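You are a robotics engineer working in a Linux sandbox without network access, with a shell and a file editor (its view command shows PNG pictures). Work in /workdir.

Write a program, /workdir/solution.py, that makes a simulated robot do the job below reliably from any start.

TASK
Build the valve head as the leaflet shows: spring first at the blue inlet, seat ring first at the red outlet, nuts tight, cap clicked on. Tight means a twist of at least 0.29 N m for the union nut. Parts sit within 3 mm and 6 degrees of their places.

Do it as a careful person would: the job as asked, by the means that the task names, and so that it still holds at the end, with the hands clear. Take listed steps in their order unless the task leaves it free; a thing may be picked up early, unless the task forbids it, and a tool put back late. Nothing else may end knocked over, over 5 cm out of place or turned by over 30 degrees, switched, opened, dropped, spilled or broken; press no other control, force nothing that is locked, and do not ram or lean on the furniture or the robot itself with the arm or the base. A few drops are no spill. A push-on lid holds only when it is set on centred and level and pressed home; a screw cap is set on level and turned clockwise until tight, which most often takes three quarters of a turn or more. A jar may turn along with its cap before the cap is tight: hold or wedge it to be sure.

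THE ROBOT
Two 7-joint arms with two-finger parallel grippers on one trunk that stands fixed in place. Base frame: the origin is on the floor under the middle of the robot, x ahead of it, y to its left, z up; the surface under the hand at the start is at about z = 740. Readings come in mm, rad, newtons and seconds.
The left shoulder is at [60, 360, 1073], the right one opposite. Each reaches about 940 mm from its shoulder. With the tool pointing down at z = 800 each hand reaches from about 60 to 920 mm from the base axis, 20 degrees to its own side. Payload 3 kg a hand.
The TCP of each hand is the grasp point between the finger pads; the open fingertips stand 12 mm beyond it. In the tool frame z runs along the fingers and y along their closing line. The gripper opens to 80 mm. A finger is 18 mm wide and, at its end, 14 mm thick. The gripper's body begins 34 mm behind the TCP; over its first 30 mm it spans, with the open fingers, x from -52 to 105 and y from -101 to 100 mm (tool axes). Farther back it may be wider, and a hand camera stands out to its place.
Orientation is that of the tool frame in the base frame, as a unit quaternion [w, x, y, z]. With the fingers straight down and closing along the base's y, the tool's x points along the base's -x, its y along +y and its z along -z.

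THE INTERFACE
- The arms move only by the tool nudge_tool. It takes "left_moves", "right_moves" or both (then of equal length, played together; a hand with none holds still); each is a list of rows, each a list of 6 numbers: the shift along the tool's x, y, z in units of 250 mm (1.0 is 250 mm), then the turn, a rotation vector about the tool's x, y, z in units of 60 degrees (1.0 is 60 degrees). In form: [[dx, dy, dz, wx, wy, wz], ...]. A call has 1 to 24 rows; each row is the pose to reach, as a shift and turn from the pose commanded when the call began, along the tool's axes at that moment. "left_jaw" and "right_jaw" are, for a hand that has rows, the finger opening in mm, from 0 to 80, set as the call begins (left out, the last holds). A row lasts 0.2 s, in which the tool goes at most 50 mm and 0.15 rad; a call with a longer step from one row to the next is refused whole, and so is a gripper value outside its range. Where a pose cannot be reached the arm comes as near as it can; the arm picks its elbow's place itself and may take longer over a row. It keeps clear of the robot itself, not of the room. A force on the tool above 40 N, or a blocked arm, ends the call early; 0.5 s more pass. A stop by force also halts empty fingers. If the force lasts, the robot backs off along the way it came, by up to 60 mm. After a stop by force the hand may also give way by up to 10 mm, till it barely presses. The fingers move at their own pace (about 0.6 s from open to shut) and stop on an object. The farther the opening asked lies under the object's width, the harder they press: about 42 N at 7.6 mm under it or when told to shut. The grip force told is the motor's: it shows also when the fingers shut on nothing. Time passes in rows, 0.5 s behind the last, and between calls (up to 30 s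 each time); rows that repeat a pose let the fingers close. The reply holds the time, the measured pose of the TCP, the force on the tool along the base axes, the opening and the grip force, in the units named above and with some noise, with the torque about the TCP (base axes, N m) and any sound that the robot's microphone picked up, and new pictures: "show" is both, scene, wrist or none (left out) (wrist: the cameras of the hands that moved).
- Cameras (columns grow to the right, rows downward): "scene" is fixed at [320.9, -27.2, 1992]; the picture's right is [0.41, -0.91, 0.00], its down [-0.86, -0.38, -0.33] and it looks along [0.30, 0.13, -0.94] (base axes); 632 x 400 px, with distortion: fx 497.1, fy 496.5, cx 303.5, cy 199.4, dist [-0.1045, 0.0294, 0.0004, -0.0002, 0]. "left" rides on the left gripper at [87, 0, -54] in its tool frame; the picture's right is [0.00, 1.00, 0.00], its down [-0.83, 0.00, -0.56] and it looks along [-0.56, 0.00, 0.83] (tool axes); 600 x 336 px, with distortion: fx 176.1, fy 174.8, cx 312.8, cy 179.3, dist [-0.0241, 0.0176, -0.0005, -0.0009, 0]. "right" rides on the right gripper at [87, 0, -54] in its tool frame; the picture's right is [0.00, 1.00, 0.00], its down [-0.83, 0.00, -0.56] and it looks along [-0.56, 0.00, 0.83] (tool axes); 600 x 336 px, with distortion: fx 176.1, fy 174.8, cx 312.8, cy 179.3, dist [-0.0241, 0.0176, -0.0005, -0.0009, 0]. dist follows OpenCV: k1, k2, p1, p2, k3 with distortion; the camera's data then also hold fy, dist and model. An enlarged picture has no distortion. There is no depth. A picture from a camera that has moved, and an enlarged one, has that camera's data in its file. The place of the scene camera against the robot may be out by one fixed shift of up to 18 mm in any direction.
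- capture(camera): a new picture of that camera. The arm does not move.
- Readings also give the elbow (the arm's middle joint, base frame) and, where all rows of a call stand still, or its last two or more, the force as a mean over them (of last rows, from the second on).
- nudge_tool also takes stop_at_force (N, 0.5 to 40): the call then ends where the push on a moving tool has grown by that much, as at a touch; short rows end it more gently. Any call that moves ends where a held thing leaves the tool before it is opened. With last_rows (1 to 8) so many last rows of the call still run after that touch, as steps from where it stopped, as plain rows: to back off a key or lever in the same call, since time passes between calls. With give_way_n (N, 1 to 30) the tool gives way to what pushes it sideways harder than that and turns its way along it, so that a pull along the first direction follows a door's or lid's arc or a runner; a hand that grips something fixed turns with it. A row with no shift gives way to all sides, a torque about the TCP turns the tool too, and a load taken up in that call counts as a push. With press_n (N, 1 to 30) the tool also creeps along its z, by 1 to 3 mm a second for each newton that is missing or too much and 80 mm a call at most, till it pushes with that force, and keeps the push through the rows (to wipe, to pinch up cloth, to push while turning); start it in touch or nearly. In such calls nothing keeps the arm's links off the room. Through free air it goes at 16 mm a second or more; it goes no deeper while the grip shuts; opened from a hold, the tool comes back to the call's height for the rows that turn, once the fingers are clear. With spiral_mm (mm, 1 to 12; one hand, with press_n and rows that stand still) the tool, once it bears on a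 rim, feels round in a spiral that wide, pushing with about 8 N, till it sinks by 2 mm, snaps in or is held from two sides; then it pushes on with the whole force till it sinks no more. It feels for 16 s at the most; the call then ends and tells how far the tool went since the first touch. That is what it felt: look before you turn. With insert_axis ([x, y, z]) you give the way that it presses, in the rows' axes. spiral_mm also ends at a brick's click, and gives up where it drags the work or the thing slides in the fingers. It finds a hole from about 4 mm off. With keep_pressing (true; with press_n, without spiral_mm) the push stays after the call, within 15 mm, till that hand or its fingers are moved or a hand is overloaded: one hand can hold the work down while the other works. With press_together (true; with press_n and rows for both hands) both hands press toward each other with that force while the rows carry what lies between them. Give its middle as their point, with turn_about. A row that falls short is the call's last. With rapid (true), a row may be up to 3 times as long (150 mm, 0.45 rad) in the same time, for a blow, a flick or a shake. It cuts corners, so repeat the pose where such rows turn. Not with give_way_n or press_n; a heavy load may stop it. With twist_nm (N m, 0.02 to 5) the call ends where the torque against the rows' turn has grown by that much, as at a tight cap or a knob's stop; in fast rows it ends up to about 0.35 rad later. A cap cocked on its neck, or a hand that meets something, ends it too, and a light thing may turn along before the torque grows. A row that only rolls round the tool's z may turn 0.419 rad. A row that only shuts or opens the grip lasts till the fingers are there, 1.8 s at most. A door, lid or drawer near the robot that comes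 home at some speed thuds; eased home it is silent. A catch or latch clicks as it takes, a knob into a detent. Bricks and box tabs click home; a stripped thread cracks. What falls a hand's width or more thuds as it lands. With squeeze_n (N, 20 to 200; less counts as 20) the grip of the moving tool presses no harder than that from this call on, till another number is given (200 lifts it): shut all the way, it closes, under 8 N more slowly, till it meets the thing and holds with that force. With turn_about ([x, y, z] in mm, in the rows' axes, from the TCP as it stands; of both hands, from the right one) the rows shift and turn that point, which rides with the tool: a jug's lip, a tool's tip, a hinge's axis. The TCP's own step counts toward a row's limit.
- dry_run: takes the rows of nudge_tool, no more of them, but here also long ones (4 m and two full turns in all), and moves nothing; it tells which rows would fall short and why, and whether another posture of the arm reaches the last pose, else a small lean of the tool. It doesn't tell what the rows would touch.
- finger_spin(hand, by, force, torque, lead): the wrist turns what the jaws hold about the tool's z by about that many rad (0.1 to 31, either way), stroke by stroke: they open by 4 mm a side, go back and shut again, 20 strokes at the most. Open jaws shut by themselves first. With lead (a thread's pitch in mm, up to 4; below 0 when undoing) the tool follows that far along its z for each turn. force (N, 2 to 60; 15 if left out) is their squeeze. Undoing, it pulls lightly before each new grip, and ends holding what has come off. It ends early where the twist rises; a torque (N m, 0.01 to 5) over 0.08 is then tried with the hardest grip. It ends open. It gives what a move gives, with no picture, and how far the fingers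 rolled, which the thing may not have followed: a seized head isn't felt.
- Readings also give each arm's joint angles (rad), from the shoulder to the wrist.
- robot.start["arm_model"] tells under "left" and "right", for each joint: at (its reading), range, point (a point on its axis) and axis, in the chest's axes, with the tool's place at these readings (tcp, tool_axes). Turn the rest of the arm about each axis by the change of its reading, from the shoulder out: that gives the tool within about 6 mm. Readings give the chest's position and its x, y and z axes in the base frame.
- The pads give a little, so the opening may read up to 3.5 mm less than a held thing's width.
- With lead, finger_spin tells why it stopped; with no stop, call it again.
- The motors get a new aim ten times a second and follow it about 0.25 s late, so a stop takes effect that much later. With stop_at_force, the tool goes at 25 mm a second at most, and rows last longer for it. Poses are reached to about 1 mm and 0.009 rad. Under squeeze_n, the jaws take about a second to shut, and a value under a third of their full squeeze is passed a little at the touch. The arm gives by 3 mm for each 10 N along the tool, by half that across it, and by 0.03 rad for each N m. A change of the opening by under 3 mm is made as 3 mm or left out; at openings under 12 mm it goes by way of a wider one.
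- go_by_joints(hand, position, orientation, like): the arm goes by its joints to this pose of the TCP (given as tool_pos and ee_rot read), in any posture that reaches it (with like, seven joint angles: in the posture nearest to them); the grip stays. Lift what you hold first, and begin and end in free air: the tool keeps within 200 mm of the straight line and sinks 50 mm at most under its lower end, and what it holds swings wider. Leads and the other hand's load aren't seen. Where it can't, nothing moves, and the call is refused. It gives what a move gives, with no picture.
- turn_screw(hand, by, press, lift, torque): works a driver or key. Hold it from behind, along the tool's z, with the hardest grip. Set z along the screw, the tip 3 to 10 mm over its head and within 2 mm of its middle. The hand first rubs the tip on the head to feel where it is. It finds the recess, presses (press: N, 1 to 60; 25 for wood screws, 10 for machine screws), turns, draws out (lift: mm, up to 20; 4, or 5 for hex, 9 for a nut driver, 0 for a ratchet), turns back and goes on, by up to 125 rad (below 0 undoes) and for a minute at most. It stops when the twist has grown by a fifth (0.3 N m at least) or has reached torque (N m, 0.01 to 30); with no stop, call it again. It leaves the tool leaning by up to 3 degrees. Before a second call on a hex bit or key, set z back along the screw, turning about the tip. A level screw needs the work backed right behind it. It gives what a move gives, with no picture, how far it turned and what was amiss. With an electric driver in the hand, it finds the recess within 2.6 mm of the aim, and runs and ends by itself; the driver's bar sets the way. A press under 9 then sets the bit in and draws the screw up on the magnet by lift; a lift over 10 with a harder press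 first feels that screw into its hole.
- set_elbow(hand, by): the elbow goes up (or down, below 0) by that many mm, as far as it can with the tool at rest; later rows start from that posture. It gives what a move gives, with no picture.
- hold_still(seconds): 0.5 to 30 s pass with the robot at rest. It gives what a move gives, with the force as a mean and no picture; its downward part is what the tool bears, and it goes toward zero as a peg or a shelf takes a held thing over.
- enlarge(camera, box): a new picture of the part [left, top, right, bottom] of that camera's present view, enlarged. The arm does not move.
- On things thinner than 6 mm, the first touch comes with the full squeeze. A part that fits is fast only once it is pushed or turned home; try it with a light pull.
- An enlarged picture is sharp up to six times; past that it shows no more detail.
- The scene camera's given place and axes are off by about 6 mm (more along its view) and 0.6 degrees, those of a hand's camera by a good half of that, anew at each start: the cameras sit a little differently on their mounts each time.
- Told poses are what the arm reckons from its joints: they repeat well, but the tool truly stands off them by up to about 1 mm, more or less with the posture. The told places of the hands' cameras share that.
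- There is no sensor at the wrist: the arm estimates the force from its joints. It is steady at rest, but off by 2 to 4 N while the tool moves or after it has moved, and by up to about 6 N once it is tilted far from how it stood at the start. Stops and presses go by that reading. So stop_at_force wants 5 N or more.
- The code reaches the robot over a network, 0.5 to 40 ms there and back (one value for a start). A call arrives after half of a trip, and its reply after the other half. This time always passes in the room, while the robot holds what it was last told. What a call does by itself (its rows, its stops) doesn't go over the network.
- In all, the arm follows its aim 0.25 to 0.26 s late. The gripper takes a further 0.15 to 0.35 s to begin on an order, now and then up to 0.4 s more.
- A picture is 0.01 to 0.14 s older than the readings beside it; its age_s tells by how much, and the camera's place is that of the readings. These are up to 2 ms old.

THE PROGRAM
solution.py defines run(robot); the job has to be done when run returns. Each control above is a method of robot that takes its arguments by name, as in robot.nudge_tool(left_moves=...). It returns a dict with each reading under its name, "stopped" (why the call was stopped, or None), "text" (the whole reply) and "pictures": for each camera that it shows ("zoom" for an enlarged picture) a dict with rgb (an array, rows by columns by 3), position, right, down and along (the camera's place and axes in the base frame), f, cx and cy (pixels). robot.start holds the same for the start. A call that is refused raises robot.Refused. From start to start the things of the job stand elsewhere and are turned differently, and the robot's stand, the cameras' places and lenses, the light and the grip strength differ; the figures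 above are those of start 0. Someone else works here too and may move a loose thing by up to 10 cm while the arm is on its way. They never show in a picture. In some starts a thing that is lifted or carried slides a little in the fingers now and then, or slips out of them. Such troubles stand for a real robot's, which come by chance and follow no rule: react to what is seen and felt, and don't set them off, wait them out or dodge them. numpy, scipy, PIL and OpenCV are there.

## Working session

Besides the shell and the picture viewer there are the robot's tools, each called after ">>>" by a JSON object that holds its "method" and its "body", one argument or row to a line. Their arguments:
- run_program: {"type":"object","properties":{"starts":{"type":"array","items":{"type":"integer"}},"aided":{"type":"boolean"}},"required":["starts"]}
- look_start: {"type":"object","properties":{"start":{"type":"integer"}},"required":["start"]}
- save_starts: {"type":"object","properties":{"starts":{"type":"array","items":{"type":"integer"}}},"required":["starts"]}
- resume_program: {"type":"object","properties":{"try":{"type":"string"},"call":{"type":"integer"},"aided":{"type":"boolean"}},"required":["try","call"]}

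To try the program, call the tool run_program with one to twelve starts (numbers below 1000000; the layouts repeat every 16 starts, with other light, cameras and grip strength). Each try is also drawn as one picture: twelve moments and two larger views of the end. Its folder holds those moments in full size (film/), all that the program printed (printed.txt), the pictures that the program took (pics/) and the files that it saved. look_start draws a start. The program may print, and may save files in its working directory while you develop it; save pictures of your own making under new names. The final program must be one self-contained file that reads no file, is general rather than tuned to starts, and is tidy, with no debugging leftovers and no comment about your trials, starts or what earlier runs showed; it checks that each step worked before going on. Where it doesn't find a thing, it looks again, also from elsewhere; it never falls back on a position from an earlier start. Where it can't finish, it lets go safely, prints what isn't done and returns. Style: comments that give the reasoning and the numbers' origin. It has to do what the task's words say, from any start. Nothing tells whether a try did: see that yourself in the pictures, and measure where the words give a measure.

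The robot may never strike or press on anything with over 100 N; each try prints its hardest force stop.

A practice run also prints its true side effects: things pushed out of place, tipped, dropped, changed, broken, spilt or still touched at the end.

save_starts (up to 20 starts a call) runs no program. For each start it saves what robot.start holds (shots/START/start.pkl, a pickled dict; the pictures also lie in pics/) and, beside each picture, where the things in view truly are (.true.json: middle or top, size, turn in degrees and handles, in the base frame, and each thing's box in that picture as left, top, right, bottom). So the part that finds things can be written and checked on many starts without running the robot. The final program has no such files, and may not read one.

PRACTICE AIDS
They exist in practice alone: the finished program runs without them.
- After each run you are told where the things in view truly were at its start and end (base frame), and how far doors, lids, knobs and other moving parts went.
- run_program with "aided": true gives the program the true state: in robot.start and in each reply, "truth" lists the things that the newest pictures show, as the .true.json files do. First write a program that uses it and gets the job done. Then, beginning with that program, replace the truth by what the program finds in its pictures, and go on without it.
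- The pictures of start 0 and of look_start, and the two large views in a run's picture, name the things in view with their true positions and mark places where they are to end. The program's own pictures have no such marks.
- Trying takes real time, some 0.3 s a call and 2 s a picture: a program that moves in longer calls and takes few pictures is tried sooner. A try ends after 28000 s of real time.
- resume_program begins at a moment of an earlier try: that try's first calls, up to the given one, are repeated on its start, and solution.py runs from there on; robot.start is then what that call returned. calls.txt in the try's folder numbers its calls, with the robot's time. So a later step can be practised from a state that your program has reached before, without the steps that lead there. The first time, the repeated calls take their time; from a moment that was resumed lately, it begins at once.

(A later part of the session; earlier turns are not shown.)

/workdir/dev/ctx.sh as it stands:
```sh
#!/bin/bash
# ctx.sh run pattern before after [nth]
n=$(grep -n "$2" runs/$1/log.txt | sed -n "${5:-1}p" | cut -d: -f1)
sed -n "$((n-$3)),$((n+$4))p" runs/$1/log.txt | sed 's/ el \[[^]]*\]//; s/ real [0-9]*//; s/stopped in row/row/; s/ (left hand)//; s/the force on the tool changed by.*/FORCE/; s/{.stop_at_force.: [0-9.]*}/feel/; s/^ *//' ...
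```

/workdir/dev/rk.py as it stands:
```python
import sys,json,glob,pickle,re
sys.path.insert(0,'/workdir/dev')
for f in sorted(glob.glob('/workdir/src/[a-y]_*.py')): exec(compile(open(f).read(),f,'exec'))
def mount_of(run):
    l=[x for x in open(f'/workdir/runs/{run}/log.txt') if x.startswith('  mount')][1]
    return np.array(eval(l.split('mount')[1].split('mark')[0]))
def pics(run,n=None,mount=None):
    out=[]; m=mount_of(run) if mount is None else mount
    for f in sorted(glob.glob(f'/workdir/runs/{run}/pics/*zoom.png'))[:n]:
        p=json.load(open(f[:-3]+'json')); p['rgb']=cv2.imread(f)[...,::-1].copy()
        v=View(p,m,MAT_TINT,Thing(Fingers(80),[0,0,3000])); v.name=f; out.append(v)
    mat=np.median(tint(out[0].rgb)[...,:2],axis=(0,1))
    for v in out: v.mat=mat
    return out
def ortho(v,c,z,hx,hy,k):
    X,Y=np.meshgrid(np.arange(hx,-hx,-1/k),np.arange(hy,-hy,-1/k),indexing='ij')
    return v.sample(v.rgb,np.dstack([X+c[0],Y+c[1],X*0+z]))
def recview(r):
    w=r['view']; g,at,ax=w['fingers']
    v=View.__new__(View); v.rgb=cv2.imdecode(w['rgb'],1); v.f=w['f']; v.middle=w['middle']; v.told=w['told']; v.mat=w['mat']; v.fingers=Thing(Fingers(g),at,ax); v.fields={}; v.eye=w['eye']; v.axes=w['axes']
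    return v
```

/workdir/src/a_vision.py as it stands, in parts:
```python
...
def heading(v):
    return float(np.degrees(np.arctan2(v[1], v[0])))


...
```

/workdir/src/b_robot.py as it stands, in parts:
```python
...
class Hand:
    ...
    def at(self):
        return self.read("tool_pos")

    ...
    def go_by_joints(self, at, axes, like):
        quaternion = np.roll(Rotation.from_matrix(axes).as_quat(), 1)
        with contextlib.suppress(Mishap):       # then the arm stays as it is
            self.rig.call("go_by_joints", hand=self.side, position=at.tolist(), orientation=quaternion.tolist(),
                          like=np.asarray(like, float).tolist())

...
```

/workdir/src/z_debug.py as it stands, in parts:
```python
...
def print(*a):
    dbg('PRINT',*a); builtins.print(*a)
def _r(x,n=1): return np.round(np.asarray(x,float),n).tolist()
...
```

```bash
cd /workdir; cat src/a_vision.py
```

```text
import collections
import contextlib
import itertools

import cv2
import numpy as np
from scipy import ndimage
from scipy.optimize import least_squares
from scipy.spatial.transform import Rotation

EX, EY, UP = np.eye(3)


def turn(degrees):
    """Rotation matrix (or a stack of them) from a rotation vector in degrees."""
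    return Rotation.from_rotvec(np.asarray(degrees, float), degrees=True).as_matrix()


def turn_of(matrix):
    """Rotation vector in degrees of a rotation matrix."""
    return Rotation.from_matrix(matrix).as_rotvec(degrees=True)


def turn_onto(a, b):
    """The shortest rotation that takes the unit vector a onto b."""
    axis = np.cross(a, b)
    return turn(unit(axis) * angle(a, b))


def norm(v):
    return np.linalg.norm(v, axis=-1)


def unit(v):
    return v / np.maximum(norm(v), 1e-9)[..., None]


def angle(a, b):
    return float(np.degrees(np.arccos(np.clip(unit(a) @ unit(b), -1, 1))))


def level(v):
    """A vector without its height."""
    return v * np.array([1.0, 1.0, 0.0])


def heading(v):
    return float(np.degrees(np.arctan2(v[1], v[0])))


def toward(degrees):
    return turn(UP * degrees) @ EX


def circle(radius, height, count):
    """Points and tangents of a level circle about the z axis."""
    a = np.arange(count) * 2 * np.pi / count
    c, s = np.cos(a), np.sin(a)
    return np.c_[radius * c, radius * s, np.full(count, height)], np.c_[-s, c, 0 * a]


# ---------------------------------------------------------------- the parts' shapes

class Turned:
    """A part that is round about its z axis, with the origin half way up.

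    `section` is its half section as (radius, height over the foot), anticlockwise; a third
    number marks the corners that show as a circle in a picture. `face` is the radius and
    height at which its colour shows from above. `narrowed` scales it along its y.
    """
    feature = "edge"
    CELL = 0.25

    def __init__(self, name, colour, face, section, narrowed=1.0):
        self.name, self.colour, self.face, self.section = name, colour, face, section
        self.scale = np.array([1, narrowed, 1])
        corners = np.array([c[:2] for c in section], float)
        self.radius, self.height = corners.max(0)
        drawn = np.zeros((int(self.height / self.CELL) + 9, int(self.radius / self.CELL) + 9), np.uint8)
        cv2.fillPoly(drawn, [np.round(corners / self.CELL + [0, 4]).astype(np.int32)], 1)
        # Pared by half a millimetre, so that a surface does not hide its own edges.
        self.solid = cv2.erode(drawn, np.ones((5, 5), np.uint8)) > 0
        corners -= [0, self.height / 2]
        rims = [circle(r, z, max(16, int(2.2 * r))) for (r, z), c in zip(corners, section) if len(c) > 2]
        self.rim, self.rim_along = map(np.vstack, zip(*rims))
        self.walls, skin, facing = [], [], []
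        for (r0, z0), (r1, z1) in zip(corners, np.roll(corners, -1, 0)):
            if z1 - z0 > 5 and abs(r1 - r0) < 1:
                self.walls += [((r0 + r1) / 2, z) for z in np.arange(z0 + 1.5, z1 - 1, 3)]
            if np.hypot(r1 - r0, z1 - z0) > 3 and r0 + r1 > 0:
                skin.append(circle((r0 + r1) / 2, (z0 + z1) / 2, 12)[0])
                facing.append(unit(circle(z1 - z0, r0 - r1, 12)[0]))
        self.skin, self.facing = np.vstack(skin), np.vstack(facing)

    def outline(self, eye):
        """Points and tangents of the lines to be expected from `eye` (own frame)."""
        points, along = [self.rim], [self.rim_along]
        for r, z in self.walls:
            if np.hypot(*eye[:2]) > 2 * r:
                a = np.arctan2(eye[1], eye[0]) + np.array([1, -1]) * np.arccos(r / np.hypot(*eye[:2]))
                points.append(np.c_[r * np.cos(a), r * np.sin(a), [z, z]])
                along.append([UP, UP])
        return np.vstack(points) * self.scale, np.vstack(along) * self.scale

    def surface(self, eye):
        """Points and normals on its larger faces."""
        return self.skin * self.scale, self.facing

    def contains(self, points):
        col = (np.hypot(points[..., 0], points[..., 1] / self.scale[1]) / self.CELL + 0.5).astype(int)
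        row = ((points[..., 2] + self.height / 2) / self.CELL + 4.5).astype(int)
        return self.solid[row.clip(0, len(self.solid) - 1), col.clip(0, self.solid.shape[1] - 1)]


class Ball:
    name, colour, face, feature, radius, height = "ball", "dark", (7, 11), "edge", 11.0, 22.0

    def outline(self, eye):
        points, along = circle(10.7, 1.0, 40)       # its dark outline looks 0.3 mm smaller than it is
        frame = turn_onto(UP, unit(eye))
        return points @ frame.T, along @ frame.T

    def surface(self, eye):
        points = circle(8.0, 7.5, 12)[0] @ turn_onto(UP, unit(eye)).T
        return points, unit(points)

    def contains(self, points):
        return norm(points) < self.radius - 0.5


class Spring:
    """A barrel spring of 6.5 turns. Its wire shows as a bright line, not as two edges."""
    name, colour, face, feature, radius, height = "spring", "grey", (12, 11), "line", 15.0, 21.0

    def __init__(self):
        t = np.linspace(0, 6.5, 170)
        r = np.interp(np.minimum(t, 6.5 - t), [0.9, 2.0], [10.35, 14.05])
        z = np.interp(t, [0.7, 5.8], [-9.6, 9.6])
        self.wire = np.c_[r * np.cos(2 * np.pi * t), r * np.sin(2 * np.pi * t), z]
        self.along = unit(np.gradient(self.wire, axis=0))

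    def outline(self, eye):
        return self.wire, self.along

    def surface(self, eye):
        return self.wire[::5], unit(eye - self.wire[::5])

    def contains(self, points):
        return np.zeros(points.shape[:-1], bool)


class Rack:
    """The bolted rack that the gaskets lie on, with the origin under the middle of its plate."""
    name, colour, feature = "rack", "white", "edge"
    # The plate and four rails as middle, half sizes and height; two cups and two bolts likewise.
    BLOCKS = [(0, 0, 30, 106.5, 5.7)] + [(x, y, 2.4, 22, 14) for x in (-9, 9) for y in (12.5, 70.5)]
    DISCS = [(0, -37.7, 8.9, 12.3), (0, -80.7, 8.9, 12.3), (22, 98.5, 5, 10), (-22, -98.5, 5, 10)]

    def __init__(self):
        points, along = [], []
        for x, y, a, b, z in self.BLOCKS:
            corners = np.array([(-a, -b, 0), (a, -b, 0), (a, b, 0), (-a, b, 0)]) + [x, y, z]
            for start, end in zip(corners, np.roll(corners, -1, 0)):
                points.append(np.linspace(start, end, min(int(norm(end - start) / 3), 30) + 4)[1:-1])
                along.append(np.tile(unit(end - start), (len(points[-1]), 1)))
        for (x, y, _, z), radius in itertools.product(self.DISCS[:2], (8.9, 5.9)):
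            rim, tangents = circle(radius, z, 20)
            points.append(rim + [x, y, 0])
            along.append(tangents)
        self.lines = np.vstack(points), np.vstack(along)

    def outline(self, eye):
        return self.lines

    def contains(self, points):
        return np.zeros(points.shape[:-1], bool)

    def relief(self, points, margin):
        """Its height under the points, with everything widened by the margin."""
        u, v = points[..., 0], points[..., 1]
        return np.max([z * ((abs(u - x) < a + margin) & (abs(v - y) < b + margin)) for x, y, a, b, z in self.BLOCKS]
                      + [z * (np.hypot(u - x, v - y) < r + margin) for x, y, r, z in self.DISCS], axis=0)


class Fingers:
    """The two fingers in the tool frame, as things that hide what lies behind them."""

    def __init__(self, gap):
        self.gap = gap

    def contains(self, points):
        side = np.abs(points[..., 1]) - self.gap / 2
        return (np.abs(points[..., 0]) < 10) & (side > 0.3) & (side < 25) & (points[..., 2] < 13)


# The sizes were measured in enlarged pictures of the parts, to about 0.1 mm.
SPRING, BALL, RACK = Spring(), Ball(), Rack()
RING = Turned("seat ring", "white", (11.5, 12), [
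    (7.4, 1.7, 1), (8.9, 0), (14.3, 0), (15, 0.9, 1), (15, 11.1, 1), (14.3, 12), (8.9, 12), (7.4, 10.3, 1)])
GASKET = Turned("gasket", "red", (15, 4), [
    (11.9, 0.6, 1), (12.4, 0), (17.4, 0), (18, 0.6, 1), (18, 3.4, 1), (17.4, 4), (12.4, 4), (11.9, 3.4, 1)])
OVAL = Turned("gasket", "red", GASKET.face, GASKET.section, narrowed=24 / 36)     # as the fingers squash it
TAIL = Turned("hose tail", "metal", (14, 7), [
    (6.9, 0, 1), (17.9, 0, 1), (17.9, 7, 1), (10.1, 7, 1), (10.1, 40), (9, 44.4, 1), (8.5, 45), (6.9, 44.8, 1)])
NOZZLE = Turned("nozzle", "metal", (14, 7), [
    (3.9, 0, 1), (17.9, 0, 1), (17.9, 7, 1), (9.5, 7, 1), (9.5, 25, 1), (6, 28), (5.9, 52.8, 1), (5.2, 54),
    (3.9, 53.8, 1)])
NUT = Turned("union nut", "metal", (19, 18), [
    (22.3, 0, 1), (26, 0), (27, 1, 1), (27, 17), (26.1, 18, 1), (11.45, 17.6, 1), (11.45, 14), (22.3, 14)])
CAP = Turned("cap", "yellow", (6, 20), [
    (6.4, 0, 1), (9.5, 0, 1), (9.5, 18.3, 1), (8.1, 20, 1), (0, 20), (0, 15.5), (6.4, 15.5)])
PORT = Turned("port", "metal", (22, 32), [
    (5.85, 0), (22, 0), (22, 25), (22.01, 38), (22, 65.1), (21.3, 66, 1), (19.5, 66, 1), (18.4, 64.8, 1), (18.4, 60),
    (16.6, 60, 1), (15.4, 58.8, 1), (15.4, 14), (5.85, 14)])
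PORT.walls = []         # its polished side mirrors the mat and shows no outline


class Thing:
    """A shape at a place: its middle and its axes in the base frame, and how well it matched."""
    certain = False     # whether it has been made out from several sides at close range

    def __init__(self, shape, at, axes=np.eye(3), score=0.0):
        self.shape, self.at, self.axes, self.score = shape, np.array(at, float), axes, score

    @property
    def axis(self):
        return self.axes[:, 2]

    @property
    def tilt(self):
        return angle(self.axis, UP)

    @property
    def top(self):
        return self.at + self.axis * self.shape.height / 2

    @property
    def foot(self):
        return self.at - self.axis * self.shape.height / 2

    @property
    def extent(self):
        """How far it reaches from its middle: sideways, and up or down."""
        radius, half, sine, cosine = self.shape.radius, self.shape.height / 2, norm(level(self.axis)), abs(self.axis[2])
        return max(radius, radius * cosine + half * sine), half * cosine + radius * sine * (self.shape is not BALL)

    def own(self, points):
        return (points - self.at) @ self.axes

    def placed(self, points):
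        return points @ self.axes.T + self.at


# ---------------------------------------------------------------- pictures

MAT_TINT = np.array([-0.26, -0.11])     # log(R/G) and log(B/G) of the green mat, less those of grey


def tint(rgb):
    """log(R/G), log(B/G) and log(G): a colour cast or the exposure only shifts these."""
    r, g, b = np.moveaxis(np.log(cv2.GaussianBlur(rgb.astype(np.float32), (0, 0), 0.8) + 4), 2, 0)
    return np.dstack([r - g, b - g, g])


class View:
    """An enlarged picture (it has no distortion) and the camera that took it."""

    def __init__(self, picture, mount, mat, fingers):
        self.rgb, self.f = picture["rgb"], picture["f"]
        self.middle = np.array([picture["cx"], picture["cy"]])
        u, _, vt = np.linalg.svd(np.c_[picture["right"], picture["down"], picture["along"]])
        self.told = np.array(picture["position"], float), u @ vt
        self.mat, self.fingers, self.fields = mat, fingers, {}
        self.correct(mount)

    def correct(self, mount):
        """Apply the camera's error on its mount: shift (mm) and turn (degrees) in its own axes."""
        at, axes = self.told
        self.eye, self.axes = at + axes @ mount[:3], axes @ turn(mount[3:])

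    def pixel(self, points):
        q = (points - self.eye) @ self.axes
        return self.middle + self.f * q[..., :2] / np.maximum(q[..., 2:], 1.0)

    def shows(self, points, margin=2):
        p = self.pixel(points)
        return ((p > margin) & (p < np.array(self.rgb.shape[1::-1]) - 1 - margin)).all(-1)

    def scale(self, point):
        """Pixels to the millimetre at that point."""
        return self.f / max((point - self.eye) @ self.axes[:, 2], 1.0)

    def sample(self, image, points):
        """The image's values at a (rows, columns, 3) array of points."""
        return cv2.remap(image, self.pixel(points).astype(np.float32), None, cv2.INTER_LINEAR)

    def unhidden(self, points, things):
        """Which points are in the picture, with none of the things and no finger before them."""
        rays = points[:, None] + unit(self.eye - points)[:, None] * np.arange(0.8, 64, 1.2)[:, None]
        seen = self.shows(points)
        for thing in (*things, self.fingers):
            seen &= ~thing.shape.contains(thing.own(rays)).any(1)
        return seen

    def paint(self, colour):
        """Mask of the pixels of that colour, judged against the mat's tint in this camera."""
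        if colour not in self.fields:
            shade = tint(self.rgb)
            red, blue = np.moveaxis(shade[..., :2] - self.mat + MAT_TINT, 2, 0)
            is_mat = np.hypot(red - MAT_TINT[0], blue - MAT_TINT[1]) < 0.13
            light = shade[..., 2] - np.median(shade[..., 2][is_mat] if is_mat.mean() > 0.05 else shade[..., 2])
            grey = (np.hypot(red, blue) < 0.2) & ~is_mat
            masks = dict(mat=is_mat, metal=grey & (light > -0.5), grey=grey, white=grey & (light > 0.3),
                         dark=grey & (light < -0.35), red=(red > 0.5) & (red > -blue),
                         yellow=(blue < -0.6) & (red < 0.45), blue=(blue > 0.3) & (red < -0.2))
            self.fields.update({name: mask.astype(np.float32) for name, mask in masks.items()})
        return self.fields[colour]

    def lines(self, feature):
        """Thin lines of weight 0 to 1 as complex numbers, with twice their normal's angle.

        Doubling the angle makes light-to-dark and dark-to-light alike, as it must be for
        polished metal, and lets unordered clutter cancel out.
        """
        image = cv2.GaussianBlur(np.sqrt(self.rgb.astype(np.float32) / 255 + 0.02), (0, 0), 0.9)
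        if feature == "edge":
            square = ((cv2.Sobel(image, -1, 1, 0) + 1j * cv2.Sobel(image, -1, 0, 1)) ** 2).mean(2) / 64
            strength, slope = np.sqrt(np.abs(square)), np.sqrt(square) * 2e4
            thin = cv2.Canny(slope.real.astype(np.int16), slope.imag.astype(np.int16), 30, 30, L2gradient=True) > 0
        else:
            grey = cv2.GaussianBlur(image.mean(2), (0, 0), 0.7)
            xx, yy, xy = (cv2.Sobel(grey, -1, *order) / 4 for order in ((2, 0), (0, 2), (1, 1)))
            square = -(xx - yy + 2j * xy)
            strength = np.maximum(np.abs(square) - xx - yy, 0) / 2 * (xx + yy < 0)
            across = np.exp(0.5j * np.angle(square))
            rows, cols = np.indices(grey.shape, np.float32)
            thin = np.all([strength >= cv2.remap(strength, cols + s * across.real, rows + s * across.imag,
                                                 cv2.INTER_LINEAR) for s in (1, -1)], axis=0)
        grain = np.percentile(np.sqrt(np.abs(square)) if feature == "edge" else np.abs(square), 30)
        weight = np.clip((strength - 2 * grain) / max(4 * grain, 0.008), 0, 1)
        return thin * weight * np.exp(1j * np.angle(square))

    def field(self, shape, blur):
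        """The lines smeared by about `blur` pixels, scaled so that a clear one peaks at 1.

        For a part of a vivid colour, only the lines that touch this colour count."""
        vivid = shape.colour if shape.colour in ("red", "yellow") else None
        step = max(0, round(2 * np.log2(blur / 0.9)))
        key = shape.feature, vivid, step
        if shape.feature not in self.fields:
            lines = self.lines(shape.feature)
            self.fields[shape.feature] = np.dstack([lines.real, lines.imag]).astype(np.float32)
        if key not in self.fields:
            lines, sigma = self.fields[shape.feature], 0.9 * 2 ** (step / 2)
            if vivid:
                lines = lines * cv2.dilate(self.paint(vivid), np.ones((7, 7)))[..., None]
            self.fields[key] = cv2.GaussianBlur(lines, (0, 0), sigma) * 2.5 * sigma
        return self.fields[key]


class Matcher:
    """Scores small moves of a thing: the share of its visible outline that the views confirm."""

    def __init__(self, thing, views, others=()):
        self.thing, self.seen = thing, []
        for view in views:
            points, along = thing.shape.outline(thing.own(view.eye))
            points, along = thing.placed(points), along @ thing.axes.T
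            keep = view.unhidden(points, [thing, *others])
            if keep.sum() >= 12:
                points = points[keep]
                x, y = unit(view.pixel(points + 0.05 * along[keep]) - view.pixel(points)).T
                self.seen.append((view, points - thing.at, np.c_[y * y - x * x, -2 * x * y]))

    def scores(self, moves, blur):
        """`moves` are rows of a shift (mm) and a turn about the middle (degrees); blur in mm."""
        total, count = np.zeros(len(moves)), 1e-9
        turns = turn(moves[:, 3:]).transpose(0, 2, 1) if moves[:, 3:].any() else np.eye(3)
        for view, points, normal in self.seen:
            field = view.field(self.thing.shape, blur * view.scale(self.thing.at))
            found = view.sample(field, points @ turns + (self.thing.at + moves[:, :3])[:, None])
            total += np.minimum((found * normal).sum(2), 1).sum(1)
            count += len(points)
        return total / count

    def moved(self, move, score):
        return Thing(self.thing.shape, self.thing.at + move[:3], turn(move[3:]) @ self.thing.axes, float(score))


def colour_share(thing, view, others=()):
    """The share of the thing's visible faces that has its colour."""
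    points, facing = thing.shape.surface(thing.own(view.eye))
    points, facing = thing.placed(points), facing @ thing.axes.T
    keep = view.unhidden(points, [thing, *others]) & ((unit(view.eye - points) * facing).sum(1) > 0.3)
    if thing.shape.colour == "metal" and thing.tilt < 30:
        keep &= facing[:, 2] > 0.8      # polished sides mirror the mat
    colour = "grey" if thing.shape.colour == "white" and 30 < thing.tilt < 150 else thing.shape.colour    # in shade
    return float(view.sample(view.paint(colour), points[keep][None]).mean()) if keep.any() else 0.0


def shifts(*vectors):
    return [np.r_[v, 0, 0, 0] for v in vectors]


def turns(*vectors):
    return [np.r_[0, 0, 0, v] for v in vectors]


def search(thing, views, reach, others=(), plane=(EX, EY), step=0.8, spun=True):
    """The best match on a grid of places round the thing. A spring that may have been spun
    about its axis is also tried all round."""
    ticks = np.arange(-round(reach / step), round(reach / step) + 1) * step
    grid = np.array(list(itertools.product(ticks, ticks))) @ np.array(shifts(*plane))
    best = []
    for spin in range(0, 360, 30 if thing.shape is SPRING and spun else 360):
        matcher = Matcher(Thing(thing.shape, thing.at, thing.axes @ turn(UP * spin)), views, others)
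        scores = matcher.scores(grid, 0.7 * step)
        best.append(matcher.moved(grid[scores.argmax()], scores.max()))
    return max(best, key=lambda t: t.score)


def refine(thing, views, freedoms=(), others=(), plane=(EX, EY)):
    """Climb to the best match near the thing, in the plane and along the further freedoms.

    Each freedom is a move of the size by which the thing may be off. Random moves are drawn
    round the best ones so far, which copes with freedoms that look much alike in a picture.
    """
    moves = shifts(*(0.6 * v for v in plane)) + list(freedoms)
    if thing.shape is SPRING:
        moves += turns(12 * thing.axis)
    moves = np.array(moves)
    dice = np.random.default_rng(0)
    spread = np.eye(len(moves))
    for blur in (0.7, 0.4, 0.22):
        matcher, middle = Matcher(thing, views, others), np.zeros(len(moves))
        for _ in range(4):
            trials = dice.multivariate_normal(middle, spread, 40 * len(moves))
            best = trials[np.argsort(-matcher.scores(trials @ moves, blur))[:len(trials) // 7]]
            spread = 0.3 * spread + (best - middle).T @ (best - middle) / len(best)
            middle = best.mean(0)
        thing = matcher.moved(middle @ moves, matcher.scores((middle @ moves)[None], 0.3)[0])
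    return thing


def lies(shape):
    """Orientations in which a part may have come to lie, close enough together to start a search from.
    The flanged parts lie with their tips down by 15 degrees; only the nut and the cap can lie upside down."""
    if shape is BALL:
        return [np.eye(3)]
    tilts = {0: 1, 20: 6, 45: 10, 70: 14}
    tilts.update({104: 30} if shape in (TAIL, NOZZLE) else {90: 24})
    tilts.update({135: 10, 160: 6, 180: 1} if shape in (NUT, CAP) else {})
    return [turn(tilt * toward(360 * n / count)) for tilt, count in tilts.items() for n in range(count)]
```

```bash
cd /workdir; dev/ctx.sh 036_start0 "M: the arm was stopped" 10 1 | cut -c1-220; echo ------; dev/ctx.sh 036_start8 "M: the arm was stopped" 8 1 | cut -c1-220; echo -----; dev/ctx.sh 036_start14 "M: the arm was stopped" 12 1 | cut -c1-220; cat dev/hk.py; cat dev/x6.py
```

```text
mv l t=1395.4 n=9  p=[636.5, -5.8, 1001.4] gap 37.4/0.1 F [-1.0, 0.4, 0.1] Tz 0.04 
mv l t=1396.3 n=2  p=[636.5, -5.8, 1001.3] gap 37.4/0.0 F [-1.0, 0.3, 0.1] Tz 0.04 
TILTED ('filling nozzle', (538.0, -22.0, 752.0)) 104
PRINT DROP nozzle body [636.0, -6.0, 1001.0] [([538.0, -22.0, 752.0], 104)]
> pick ['nozzle'] call 794
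> locate ['nozzle'] call 794
> survey [] call 794
mv l t=1398.8 n=9  p=[528.6, 129.7, 1009.6] gap 37.4/0.0 F [-0.1, -1.3, -0.9] Tz 0.06 
mv tuck t=1400.7 p=[528.5, 130.0, 1009.7] 
mv l t=1402.8 n=9  p=[448.8, 229.0, 1014.7] gap 37.4/0.1 F [1.7, -0.4, -0.1] Tz 0.14 ['the left forearm leant on something, up to 34 N', 'row 8: the arm was blocked (forearm o
PRINT  M: the arm was stopped on its way
PRINT  M: the arm was stopped on its way
------
-----
mv l t=531.1 n=4  p=[511.0, 105.3, 787.7] gap 19.8/16.8 F [-0.7, -2.7, 0.4] Tz 0.0 
LEAN 25 roll -78 True joints [12.0, 27.0, 14.0, 131.0, 45.0, 27.0, -124.0]
TILTED ('barbed hose tail', (511.0, 106.0, 784.0)) 102
fit#46 [check_load] hose tail at [510.7, 104.6, 784.4] tilt 100.9 score 0.69 col 0.97 | err [-0.3, -1.4, 0.4] tilt 102
load [0.7, -0.06, 3.27] False
mv l t=534.0 n=9  p=[490.1, 89.5, 802.3] gap 19.8/16.7 F [-2.0, 0.1, -2.3] Tz -0.18 
mv l t=535.1 n=3  p=[490.2, 89.7, 802.0] gap 19.8/17.4 F [-1.9, 0.4, -2.1] Tz -0.17 
TILTED ('barbed hose tail', (492.0, 92.0, 799.0)) 77
mv l t=537.6 n=9  p=[508.5, 104.3, 795.5] gap 19.8/17.3 F [0.9, 0.1, -1.2] Tz -0.21 
mv tuck t=539.1 p=[486.6, 125.6, 765.3] ['stopped: the force on the tool passed its limit at 47 N (the readings are from after the stop); th']
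OFF 42.7 mm 3.6 deg joints [92.0, 47.0, -48.0, 134.0, -53.0, 27.0, -33.0]
LEAN 54 roll -108 True joints [92.0, 47.0, -48.0, 134.0, -53.0, 27.0, -33.0]
PRINT  M: the arm was stopped on its way
PRINT  M: the arm was stopped on its way
exec(open('/workdir/dev/rk.py').read())
SH={s.name:s for s in (SPRING,BALL,RING,GASKET,TAIL,NOZZLE,NUT,CAP,PORT)}
NM={'spring':'valve spring','ball':'valve ball','seat ring':'seat ring','gasket':'red gasket','hose tail':'barbed hose tail','nozzle':'filling nozzle','union nut':'union nut','cap':'nozzle cap'}
def bench_of(H):
    b=Bench(); b.top=H['top']; b.rack=H['rack'] and Thing(RACK,*H['rack'])
    b.loose=[Thing(SH[n],a,x) for n,a,x in H['loose']]; b.stacks={c:[Thing(SH[n],a,x) for n,a,x in s] for c,s in H['stacks'].items()}
    return b,[recview(dict(view=w)) for w in H['views']]
def hunts(run): return pickle.load(open(f'/workdir/runs/{run}/hunts.pkl','rb'))
def stub(b,at=(520,160,1000)):
    j=Job.__new__(Job); j.bench=b; j.bad_grips=[]; hs=[]
    for side in ('left','right'):
        h=type('H',(Hand,),dict(at=np.array(at,float),axes=DOWN,gap=40)).__new__(type('H',(Hand,),dict(at=np.array(at,float),axes=DOWN,gap=40)))
        h.side=side; h.sign=1 if side=='left' else -1; h.shoulder=np.array([60,360.*h.sign,1073]); h.load=None; hs.append(h)
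    j.hands=tuple(hs); j.hand=j.main=hs[0]; return j


# drop experiment: let parts fall (over the body, or tilted over the mat) and recover them
def run(robot):
    global _job
    _job=j=Job(robot); rng=np.random.default_rng(int(abs(robot.start['left_tool_pos'][0])*10)+SEED)
    def ready(shape):
        for _ in range(12):
            try:
                if not j.hand.load: j.pick(shape)
                if j.ready: return True
                j.set_down()
            except Mishap as m:
                dbg('PRINT  M:',m)
                if _<5: print(' M:',str(m)[-38:])
        return False
    try:
        j.begin()
        for shape in SHAPES(rng):
            j.steps.sort(key=lambda s:s.shape is not shape); j.bad_grips=[]; j.mistaken=[]; TW[:]=[]; j.clearance=10
            if not ready(shape): print('could not pick',shape.name); break
            twins=j.bench.listed(shape)
            h=j.hand; a,b=(s[0].top for s in j.bench.stacks.values()); mode=rng.random()<OVER_BODY
            if mode:
                for _ in range(100):
                    c=(a+b)/2+unit(b-a)*rng.uniform(-80,80)+np.cross(UP,unit(b-a))*rng.uniform(-36,36)
                    if min(norm(c-a),norm(c-b))>16: break
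                ax=posture(0); j.travel(c+UP*30-ax@h.load.foot,ax)
            else:
                j.set_down(); t=j.bench.loose[-1]
                ready(shape); twins=j.bench.listed(shape); pitch=rng.choice([-62,-50])
                ax=next((p for p in (posture(y,pitch) for y in rng.permutation(np.arange(-180,180,10))) if j.attains(level(t.at)+UP*800,p)),posture(0))
                j.travel(level(t.at)+UP*rng.uniform(790,830),ax)
            h.play([h.aim]*3,jaw=h.gap+20); h.load=None; j.forget(shape,h.at); TW[:]=twins
            j.view(level(h.at)+UP*760,posture(0),300,10,150)
            print('DROP',shape.name,'body' if mode else 'mat',_r(h.at,0),[(t['centre'],t['tilt']) for t in _truth if t['name']==_NM[shape.name] and not any(norm(o.at-t['centre'])<8 for o in twins)])
            n=_mycall.n
            try: ok=ready(shape)
            except Failure as f: ok=False; print(' F:',f)
            TW[:]=[]; print(' ->',ok,_mycall.n-n,'calls')
            if j.hand.load: j.attempt(j.set_down,3)
            if not ok: j.steps=[s for s in j.steps if s.shape is not shape]; j.bench.loose=[o for o in j.bench.loose if o.shape is not shape]
    except Exception: print(traceback.format_exc()[-1200:])
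    _save()
SEED=1; OVER_BODY=0.65; TW=[]
_listed=Bench.listed; _take=Job.take_stock
def _ts(self,views):
    Bench.listed=_listed; _take(self,views)
    Bench.listed=lambda b,shape:[t for t in _listed(b,shape) if not any(norm(level(t.at-o.at))<12 for o in TW)]
Job.take_stock=_ts
def SHAPES(rng): return [[NOZZLE,TAIL,CAP,SPRING,RING,NUT,GASKET][i] for i in rng.permutation(7)[:5]]sed: invalid option -- '8'
Usage: sed [OPTION]... {script-only-if-no-other-script} [input-file]...

  -n, --quiet, --silent
                 suppress automatic printing of pattern space
      --debug
                 annotate program execution
  -e script, --expression=script
                 add the script to the commands to be executed
  -f script-file, --file=script-file
                 add the contents of script-file to the commands to be executed
  --follow-symlinks
                 follow symlinks when processing in place
  -i[SUFFIX], --in-place[=SUFFIX]
                 edit files in place (makes backup if SUFFIX supplied)
  -l N, --line-length=N
                 specify the desired line-wrap length for the 'l' command
  --posix
                 disable all GNU extensions.
  -E, -r, --regexp-extended
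                 use extended regular expressions in the script
                 (for portability use POSIX -E).
  -s, --separate
                 consider files as separate rather than as a single,
                 continuous long stream.
      --sandbox
                 operate in sandbox mode (disable e/r/w commands).
  -u, --unbuffered
                 load minimal amounts of data from the input files and flush
                 the output buffers more often
  -z, --null-data
                 separate lines by NUL characters
      --help     display this help and exit
      --version  output version information and exit

If no -e, --expression, -f, or --file option is given, then the first
non-option argument is taken as the sed script to interpret.  All
remaining arguments are names of input files; if no input files are
specified, then the standard input is read.

GNU sed home page: <https://www.gnu.org/software/sed/>.
General help using GNU software: <https://www.gnu.org/gethelp/>.
```

```bash
cd /workdir; cat src/z_debug.py; cat dev/e.py; cat dev/c.sh; cat dev/ctx.sh; ls runs | tail -12
```

```text
# ================= DEV ONLY =================
import pickle, time, traceback, builtins
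_log=open('log.txt','w'); _T0=time.time(); _tiles=[]; _rec=[]; _job=None; _ctx=['']
def dbg(*a):
    _log.write(' '.join(str(x) for x in a)+'\n'); _log.flush()
def print(*a):
    dbg('PRINT',*a); builtins.print(*a)
def _r(x,n=1): return np.round(np.asarray(x,float),n).tolist()
_NM={'spring':'valve spring','ball':'valve ball','seat ring':'seat ring','gasket':'red gasket','hose tail':'barbed hose tail','nozzle':'filling nozzle','union nut':'union nut','cap':'nozzle cap','port':'valve head body'}
_truth=[]; _seen={}; _elb=[0]
_call=Rig.call
def _mycall(self,name,**k):
    t=time.time(); r=_call(self,name,**k)
    if r.get('truth') and name=='enlarge':
        _truth[:]=r['truth']
        for t in _truth:
            if t['name'] in _NM.values() and t['name']!='valve ball' and 8<t['tilt']<172:
                k=(t['name'],tuple(t['centre']))
                if k not in _seen: dbg('  TILTED',k,t['tilt'])
                _seen[k]=1
    if name=='go_by_joints':
        s=k['hand']; ex=[l[:110] for l in r['text'].split('\n') if not l.startswith(('left','right','chest','clock','stops so far','truth','hardest'))]
        dbg(f"    mv tuck t={r['clock']:.1f} p={r[s+'_tool_pos']} el {_r(r[s+'_elbow'],0)} {ex or ''}")
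    if 'left_elbow' in r: _elb[0]=max(_elb[0],r['left_elbow'][1])
    if name=='nudge_tool':
        s='left' if 'left_moves' in k else 'right'
        ex=[l[:110] for l in r['text'].split('\n') if not l.startswith(('left','right','chest','clock','stops so far','truth','hardest'))]
        o={a:b for a,b in k.items() if 'moves' not in a}
        dbg(f"    mv {s[0]} t={r['clock']:.1f} n={len(k[s+'_moves'])} {o or ''} p={r[s+'_tool_pos']} gap {r[s+'_finger_gap']}/{r[s+'_grip_force']} F {r[s+'_ft_force']} Tz {r[s+'_torque'][2]} el {_r(r[s+'_elbow'],0)} {ex or ''}")
    _mycall.n+=1
    return r
_mycall.n=0
Rig.call=_mycall
_near=Hand.near
def _mynear(self,at,axes):
    d,a=norm(self.at-at),norm(turn_of(self.axes@axes.T))
    if d>4 or a>2: dbg(f'  OFF {d:.1f} mm {a:.1f} deg joints',_r(np.degrees(self.read("joint angles")),0))
    return _near(self,at,axes)
Hand.near=_mynear
_strays=Bench.strays
def _mystrays(self,views):
    r=_strays(self,views); dbg('  strays',[_r(a[:2],0) for a in r]); return r
Bench.strays=_mystrays
_sweep=Hand.sweep
def _mysweep(self,way):
    r=_sweep(self,way); a=angle(self.axes[:,2],-UP)
    if a>23: dbg('  LEAN',round(a),'roll',round(self.split(self.at,self.axes)[0]),self.reaches(self.at,self.axes),'joints',_r(np.degrees(self.read("joint angles")),0))
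    return r
Hand.sweep=_mysweep
def _draw(v,t,others,size=300):
    half=t.shape.radius+10+t.shape.height/6
    c=v.pixel(t.at); k=size/(2*half*v.scale(t.at))
    M=np.array([[k,0,size/2-k*c[0]],[0,k,size/2-k*c[1]]]); im=cv2.warpAffine(v.rgb,M,(size,size),flags=cv2.INTER_CUBIC)
    for _,pts,_ in Matcher(t,[v],others).seen:
        for u in v.pixel(pts+t.at): cv2.circle(im,tuple(np.round((M@np.r_[u,1])*16).astype(int)),14,(255,0,255),-1,cv2.LINE_AA,4)
    return im
_refine=refine
def refine(thing,views,freedoms=(),others=(),plane=(EX,EY)):
    m=_refine(thing,views,freedoms,others,plane)
    if m.shape is RACK:
        dbg(f"  rack {_r(m.at)} yaw {heading(m.axes[:,0]):.1f} score {m.score:.2f}"); return m
    tr=[t for t in _truth if t['name']==_NM[m.shape.name]]
    if _ctx[-1]=='hunt':
        dbg(f"  try {_r(m.at)} tilt {m.tilt:.1f} score {m.score:.2f} col {[round(colour_share(m,v,others),2) for v in views]}"); return m
    tr=min(tr,key=lambda t:norm(m.at-t['centre'])) if tr else None
    cs=colour_share(m,views[-1],others)
    dbg(f"  fit#{len(_tiles)} [{_ctx[-1]}] {m.shape.name} at {_r(m.at)} tilt {m.tilt:.1f} score {m.score:.2f} col {cs:.2f}", f"| err {_r(m.at-tr['centre'])} tilt {tr['tilt']}" if tr and m.shape is not PORT else '')
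    im=_draw(views[-1],m,others); cv2.putText(im,f"{len(_tiles)} {_ctx[-1]} {m.score:.2f}",(3,14),0,0.5,(255,255,0),1); _tiles.append(im)
    v=views[-1]
    _rec.append(dict(ctx=_ctx[-1],shape=m.shape.name,start=(thing.at,thing.axes),end=(m.at,m.axes,m.score),others=[(o.shape.name,o.at.copy(),o.axes) for o in others],truth=tr,
        view=dict(rgb=cv2.imencode('.png',v.rgb)[1],f=v.f,middle=v.middle,eye=v.eye,axes=v.axes,told=v.told,mat=v.mat,fingers=(v.fingers.shape.gap,v.fingers.at,v.fingers.axes))))
    return m
def _nm(x): return x if isinstance(x,str) else f'{x.shape.name} {x.colour}' if isinstance(x,Step) else getattr(x,'name',None)
def _wrap(name,post=None):
    f=getattr(Job,name)
    def g(self,*a,**k):
        _ctx.append(name)
        if name not in('check_load','align','calibrate'): dbg(f"> {name} {[_nm(x) for x in a if _nm(x)]} call {_mycall.n} real {time.time()-_T0:.0f}")
        try: r=f(self,*a,**k)
        finally: _ctx.pop()
        if post: post(self,r,*a)
        return r
    setattr(Job,name,g)
def _stock(self,*a): dbg('  loose',[(t.shape.name,_r(t.at,0),round(t.score,2)) for t in self.bench.loose]); dbg('  ports',{c:_r(s[0].at) for c,s in self.bench.stacks.items()},'top',self.bench.top)
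for _n,_p in dict(begin=_stock,survey=None,calibrate=lambda s,r,m,*a:dbg('  mount',_r(s.hand.mount,2),'mark',_r(m.top,2)),touch=lambda s,r,*a:dbg('  top',s.bench.top),locate=None,
    plan=lambda s,g,t:dbg('  grip',g.hand.side,_r(g.at),'yaw',round(heading(-g.axes[:,0])),'pitch',round(np.degrees(np.arcsin(-g.axes[2,0]))),'lack %.1f'%s.grip_at(g.hand,t,g.axes)[1]),examine=None,pick=None,
    close_on=lambda s,r,*a:dbg('  load',_r(s.hand.load.at,2),'gap',s.hand.gap),check_load=lambda s,r:dbg('  load',_r(s.hand.load.at,2),s.ready),hunt=lambda s,r,*a:dbg('  hunt',_r(a[1],0),a[2],'->',r and (_r(r.at),round(r.tilt),round(r.score,2)),'truth',[(t['centre'],t['tilt']) for t in _truth if t['name']==_NM[a[0].name]]),set_down=None,shove=None,doubt=None,align=None,insert=None,screw=None,click=None,inspect=None,confirm=None,prod=None,centre=None,fit=None).items(): _wrap(_n,_p)
_identify=Bench.identify; _hunts=[]
def _ident(self,shape,near,reach,views):
    t=time.process_time(); r=_identify(self,shape,near,reach,views); dbg('  identify cpu %.1f'%(time.process_time()-t))
    _hunts.append(dict(shape=shape.name,near=near,reach=reach,truth=list(_truth),top=self.top,rack=self.rack and (self.rack.at,self.rack.axes),
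        loose=[(o.shape.name,o.at.copy(),o.axes) for o in self.loose],stacks={c:[(o.shape.name,o.at.copy(),o.axes) for o in s] for c,s in self.stacks.items()},
        views=[dict(rgb=cv2.imencode('.png',v.rgb)[1],f=v.f,middle=v.middle,eye=v.eye,axes=v.axes,told=v.told,mat=v.mat,fingers=(v.fingers.shape.gap,v.fingers.at,v.fingers.axes)) for v in views]))
    return r
Bench.identify=_ident
def _save():
    pickle.dump(_hunts,open('hunts.pkl','wb'))
    n=len(_tiles); cols=6
    for k in range(0,n,36):
        T=_tiles[k:k+36]; T=T+[np.zeros_like(T[0])]*(-len(T)%cols)
        cv2.imwrite(f'sheet{k//36}.jpg',np.vstack([np.hstack(T[i:i+cols]) for i in range(0,len(T),cols)])[...,::-1])
    pickle.dump(_rec,open('rec.pkl','wb'))
    if _job:
        b=_job.bench; h=b.heights(0)-b.top
        cv2.imwrite('map.png',np.clip(h*2,0,255).astype(np.uint8)[::-1,::-1])
def run(robot):
    global _job
    _job=Job(robot)
    try: _job.run()
    except Exception: print(traceback.format_exc()[-1500:])
    finally:
        try:
            if _truth and not _job.steps:
                h=_job.hand; c=np.mean([s[0].top for s in _job.bench.stacks.values()],axis=0); _job.view(c,posture(0),250,10,100)
                builtins.print('FINAL',[(t['name'][-6:],int(t['centre'][2]),t['tilt']) for t in _truth if norm(level(c-t['centre']))<60]); _job.park(h)
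        except Exception as e: print(e)
        _save(); dbg('elbow max',_elb[0],'calls',_mycall.n,'real',time.time()-_T0,'cpu',time.process_time())
def edit(path):
    global S, P
    P=path; S=open(path).read()
def sub(a,b):
    global S
    assert S.count(a)==1,(S.count(a),a)
    S=S.replace(a,b); open(P,'w').write(S)
def cut(a,b,new):
    global S
    assert S.count(a)==1,(S.count(a),a)
    i=S.index(a); j=S.index(b,i); S=S[:i]+new+S[j:]; open(P,'w').write(S)
c () 
{ 
    sed -n "$2,$3p" runs/$1/log.txt | sed 's/ el \[[^]]*\]//; s/ real [0-9]*//; s/stopped in row/row/; s/ (left hand)//; s/the force on the tool changed by.*/FORCE/; s/{.stop_at_force.: [0-9.]*}/feel/; s/^ *//' | cut -c1-165
}
#!/bin/bash
# ctx.sh run pattern before after [nth]
n=$(grep -n "$2" runs/$1/log.txt | sed -n "${5:-1}p" | cut -d: -f1)
sed -n "$((n-$3)),$((n+$4))p" runs/$1/log.txt | sed 's/ el \[[^]]*\]//; s/ real [0-9]*//; s/stopped in row/row/; s/ (left hand)//; s/the force on the tool changed by.*/FORCE/; s/{.stop_at_force.: [0-9.]*}/feel/; s/^ *//' | cut -c1-175
034_start8
035_start1
035_start2
035_start3
036_start0
036_start10
036_start12
036_start14
036_start2
036_start4
036_start6
036_start8
```

```bash
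cd /workdir; n=$(grep -n "M: the arm was stopped" runs/036_start0/log.txt | head -1 | cut -d: -f1); sed -n "$((n-4)),$((n+8))p" runs/036_start0/log.txt | cut -c1-420; grep -n "M: the arm\|F: \|Trying\|leant" runs/036_*/log.txt | cut -c1-200 | head -40; grep -h "elbow max" runs/036_*/log.txt; ls runs/036_start0; grep -n "stopped\|OFF" runs/036_start8/log.txt | cut -c1-200 | head
```

```text
> survey [] call 794 real 1097
    mv l t=1398.8 n=9  p=[528.6, 129.7, 1009.6] gap 37.4/0.0 F [-0.1, -1.3, -0.9] Tz 0.06 el [133.0, 325.0, 1389.0] 
    mv tuck t=1400.7 p=[528.5, 130.0, 1009.7] el [133.0, 325.0, 1389.0] 
    mv l t=1402.8 n=9  p=[448.8, 229.0, 1014.7] gap 37.4/0.1 F [1.7, -0.4, -0.1] Tz 0.14 el [59.0, 438.0, 1390.0] ['the left forearm leant on something, up to 34 N', 'stopped in row 8 (left hand): the arm was blocked (forearm on something outside); the commanded pose is now th']
PRINT  M: the arm was stopped on its way
PRINT  M: the arm was stopped on its way
> pick ['nozzle'] call 797 real 1099
> locate ['nozzle'] call 797 real 1099
> survey [] call 797 real 1099
    mv tuck t=1404.4 p=[448.6, 228.6, 1014.4] el [38.0, 382.0, 1398.0] ['the left forearm leant on something, up to 11 N']
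    mv l t=1406.5 n=8  p=[392.3, 295.2, 1019.7] gap 37.4/0.0 F [-0.3, 0.6, 0.1] Tz -0.06 el [-41.0, 412.0, 1379.0] 
    mv tuck t=1407.5 p=[392.3, 295.1, 1019.7] el [-45.0, 397.0, 1380.0] 
    mv l t=1409.8 n=9  p=[392.7, 145.1, 1019.5] gap 37.4/0.0 F [-0.5, 1.9, -1.3] Tz 0.1 el [12.0, 369.0, 1396.0] 
runs/036_start0/log.txt:1146:PRINT  F: no gasket is to be seen
runs/036_start0/log.txt:1180:    mv l t=1402.8 n=9  p=[448.8, 229.0, 1014.7] gap 37.4/0.1 F [1.7, -0.4, -0.1] Tz 0.14 el [59.0, 438.0, 1390.0] ['the left forearm leant on something, up to 34 N', 'stop
runs/036_start0/log.txt:1181:PRINT  M: the arm was stopped on its way
runs/036_start0/log.txt:1182:PRINT  M: the arm was stopped on its way
runs/036_start0/log.txt:1186:    mv tuck t=1404.4 p=[448.6, 228.6, 1014.4] el [38.0, 382.0, 1398.0] ['the left forearm leant on something, up to 11 N']
runs/036_start10/log.txt:828:PRINT Trying again: the hose tail slipped out of the fingers.
runs/036_start12/log.txt:718:PRINT  F: no spring is to be seen
runs/036_start14/log.txt:459:PRINT  M: the arm was stopped on its way
runs/036_start14/log.txt:460:PRINT  M: the arm was stopped on its way
calls.txt
film
film.png
hunts.pkl
log.txt
map.png
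pics
printed.txt
rec.pkl
sheet0.jpg
sheet1.jpg
sheet2.jpg
solution.py
67:    mv l t=90.2 n=16 {'stop_at_force': 6} p=[596.7, -49.9, 818.5] gap 27.1/0.0 F [-1.0, 1.6, 0.6] Tz 0.14 el [248.0, 162.0, 1253.0] ['stopped in row 13 (left hand): the force on the tool changed by
607:  OFF 25.5 mm 0.3 deg joints [33.0, 66.0, -6.0, 28.0, 5.0, 86.0, 31.0]
616:    raise Mishap("the arm was stopped on its way")
617:<run_path>.Mishap: the arm was stopped on its way
```

```bash
cd /workdir; sed -n 785,802p runs/036_start0/calls.txt | cut -c1-330; sed -n 1160,1178p runs/036_start0/log.txt | cut -c1-200; sed -n 596,608p runs/036_start8/log.txt | cut -c1-200
```

```text
785 1384.5 s nudge_tool
786 1384.5 s enlarge
787 1385.8 s nudge_tool
788 1388.2 s nudge_tool
789 1390.5 s nudge_tool
790 1391.4 s nudge_tool
791 1392.9 s nudge_tool
792 1395.4 s nudge_tool
793 1396.3 s nudge_tool
794 1396.3 s enlarge
795 1398.8 s nudge_tool
796 1400.7 s go_by_joints
797 1402.8 s nudge_tool
798 1404.4 s go_by_joints
799 1406.5 s nudge_tool
800 1406.5 s enlarge
801 1407.5 s go_by_joints
802 1409.8 s nudge_tool
    mv l t=1380.2 n=10 {'stop_at_force': 7.0} p=[820.1, 202.9, 775.8] gap 40.1/0.1 F [-1.0, 0.6, 0.7] Tz 0.09 el [371.0, 272.0, 1122.0] 
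    mv l t=1382.1 n=7 {'stop_at_force': 6} p=[820.0, 202.3, 765.4] gap 40.1/0.1 F [-1.7, -0.6, 0.6] Tz -0.05 el [372.0, 272.0, 1114.0] 
> close_on [] call 784 real 1091
    mv l t=1384.5 n=2 {'squeeze_n': 20, 'left_jaw': 0.0} p=[819.9, 202.1, 765.4] gap 17.5/17.2 F [-2.1, -0.8, 0.8] Tz -0.05 el [372.0, 272.0, 1114.0] 
  fit#72 [close_on] nozzle at [820.2, 202.8, 766.5] tilt 0.2 score 0.75 col 0.91 | err [0.2, 0.8, -0.5] tilt 0
  load [0.41, 0.6, -1.1] gap 17.5
    mv l t=1385.8 n=3  p=[820.2, 202.6, 797.9] gap 17.5/17.2 F [-0.2, 1.3, -2.7] Tz -0.16 el [368.0, 272.0, 1136.0] 
    mv l t=1388.2 n=9  p=[703.4, 91.6, 811.6] gap 17.5/17.7 F [-1.4, 0.3, -4.4] Tz -0.04 el [298.0, 200.0, 1229.0] 
    mv l t=1390.5 n=9  p=[602.0, -6.2, 861.1] gap 17.5/17.2 F [-1.3, 1.0, -2.0] Tz -0.05 el [222.0, 167.0, 1281.0] 
    mv l t=1391.4 n=2  p=[601.8, -5.8, 861.8] gap 17.5/17.8 F [-1.3, 1.2, -1.9] Tz -0.08 el [222.0, 167.0, 1281.0] 
    mv l t=1392.9 n=3 {'left_jaw': 37.5} p=[601.8, -5.9, 861.6] gap 37.4/0.1 F [-1.3, 1.4, -0.9] Tz -0.08 el [222.0, 167.0, 1281.0] 
    mv l t=1395.4 n=9  p=[636.5, -5.8, 1001.4] gap 37.4/0.1 F [-1.0, 0.4, 0.1] Tz 0.04 el [214.0, 194.0, 1309.0] 
    mv l t=1396.3 n=2  p=[636.5, -5.8, 1001.3] gap 37.4/0.0 F [-1.0, 0.3, 0.1] Tz 0.04 el [214.0, 194.0, 1309.0] 
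  TILTED ('filling nozzle', (538.0, -22.0, 752.0)) 104
PRINT DROP nozzle body [636.0, -6.0, 1001.0] [([538.0, -22.0, 752.0], 104)]
> pick ['nozzle'] call 794 real 1097
> locate ['nozzle'] call 794 real 1097
> survey [] call 794 real 1097
    mv l t=1398.8 n=9  p=[528.6, 129.7, 1009.6] gap 37.4/0.0 F [-0.1, -1.3, -0.9] Tz 0.06 el [133.0, 325.0, 1389.0] 
    mv l t=685.9 n=7 {'stop_at_force': 6} p=[490.7, 301.0, 763.7] gap 74.6/0.1 F [-1.3, 0.4, 3.4] Tz 0.15 el [253.0, 319.0, 1333.0] 
> close_on [] call 456 real 500
    mv l t=687.6 n=2 {'squeeze_n': 20, 'left_jaw': 0.0} p=[490.7, 301.0, 763.7] gap 53.5/18.5 F [-1.1, 0.6, 3.1] Tz 0.15 el [253.0, 319.0, 1333.0] 
  fit#67 [close_on] union nut at [490.3, 301.0, 749.5] tilt 0.2 score 0.72 col 1.00 | err [0.3, 0.0, 0.5] tilt 0
  load [0.34, -0.25, 14.2] gap 53.5
    mv l t=689.1 n=4  p=[490.9, 300.8, 827.6] gap 53.5/18.9 F [-1.7, -0.1, 1.6] Tz -0.01 el [197.0, 331.0, 1368.0] 
    mv l t=691.4 n=9  p=[581.1, 154.1, 828.2] gap 53.5/18.9 F [-1.7, 1.9, 2.0] Tz 0.19 el [249.0, 273.0, 1325.0] 
    mv l t=693.7 n=9  p=[672.0, 7.3, 839.6] gap 53.5/19.3 F [-2.1, 1.1, -0.9] Tz 0.12 el [294.0, 208.0, 1243.0] 
    mv l t=695.6 n=7  p=[712.0, -59.4, 860.3] gap 53.5/18.6 F [-1.8, 0.8, 0.5] Tz 0.06 el [314.0, 183.0, 1176.0] 
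    mv l t=697.2 n=3 {'left_jaw': 73.5} p=[712.0, -59.4, 860.3] gap 73.6/0.0 F [-1.8, 1.1, 2.3] Tz -0.07 el [315.0, 183.0, 1176.0] 
    mv l t=699.2 n=9  p=[741.3, -58.8, 976.6] gap 73.6/0.1 F [-2.6, 1.3, 1.1] Tz -0.06 el [334.0, 190.0, 1126.0] 
  OFF 25.5 mm 0.3 deg joints [33.0, 66.0, -6.0, 28.0, 5.0, 86.0, 31.0]
PRINT Traceback (most recent call last):
```

```bash
cd /workdir; cat > dev/x7.py <<'EOF'


def run(robot):
    s=robot.start
    J=lambda r:_r(np.degrees(r['left_joint angles']),1)
    builtins.print('start',J(s),s['left_tool_pos'],s['left_elbow'])
    joints=np.degrees(s['left_joint angles']); at=np.array(s['left_tool_pos']); q=list(s['left_ee_rot'])
    bearing=-heading(at-np.array([60,360,1073.]))
    error = bearing + np.clip(joints[1] / 3, -10, 10) - joints[0]
    like = joints + error * np.array([1, 0, -1.1, 0, joints[1] / 45, 0, -abs(joints[1]) / 80])
    builtins.print('like',_r(like))
    for _ in range(3):
        r=robot.go_by_joints(hand='left',position=at.tolist(),orientation=q,like=np.radians(like).tolist())
        builtins.print('after',J(r),r['left_elbow'],r['clock'])
    for k in range(1,7):
        r=robot.nudge_tool(left_moves=[[9/250*i,11/250*i,0,0,0,0] for i in (1,)]*1)
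        builtins.print('mv',J(r),r['left_tool_pos'],r['left_elbow'])
EOF
./mk.sh dev/x7.py; cat mk.sh
```

```text
1928 solution.py
#!/bin/bash
# dev build: with the debug wrapper (and an experiment file, if given); "final": without
cd /workdir; if [ "$1" = final ]; then cat src/[a-y]_*.py > solution.py; else cat src/[a-z]_*.py $1 > solution.py; fi; python -m py_compile solution.py && wc -l solution.py
```

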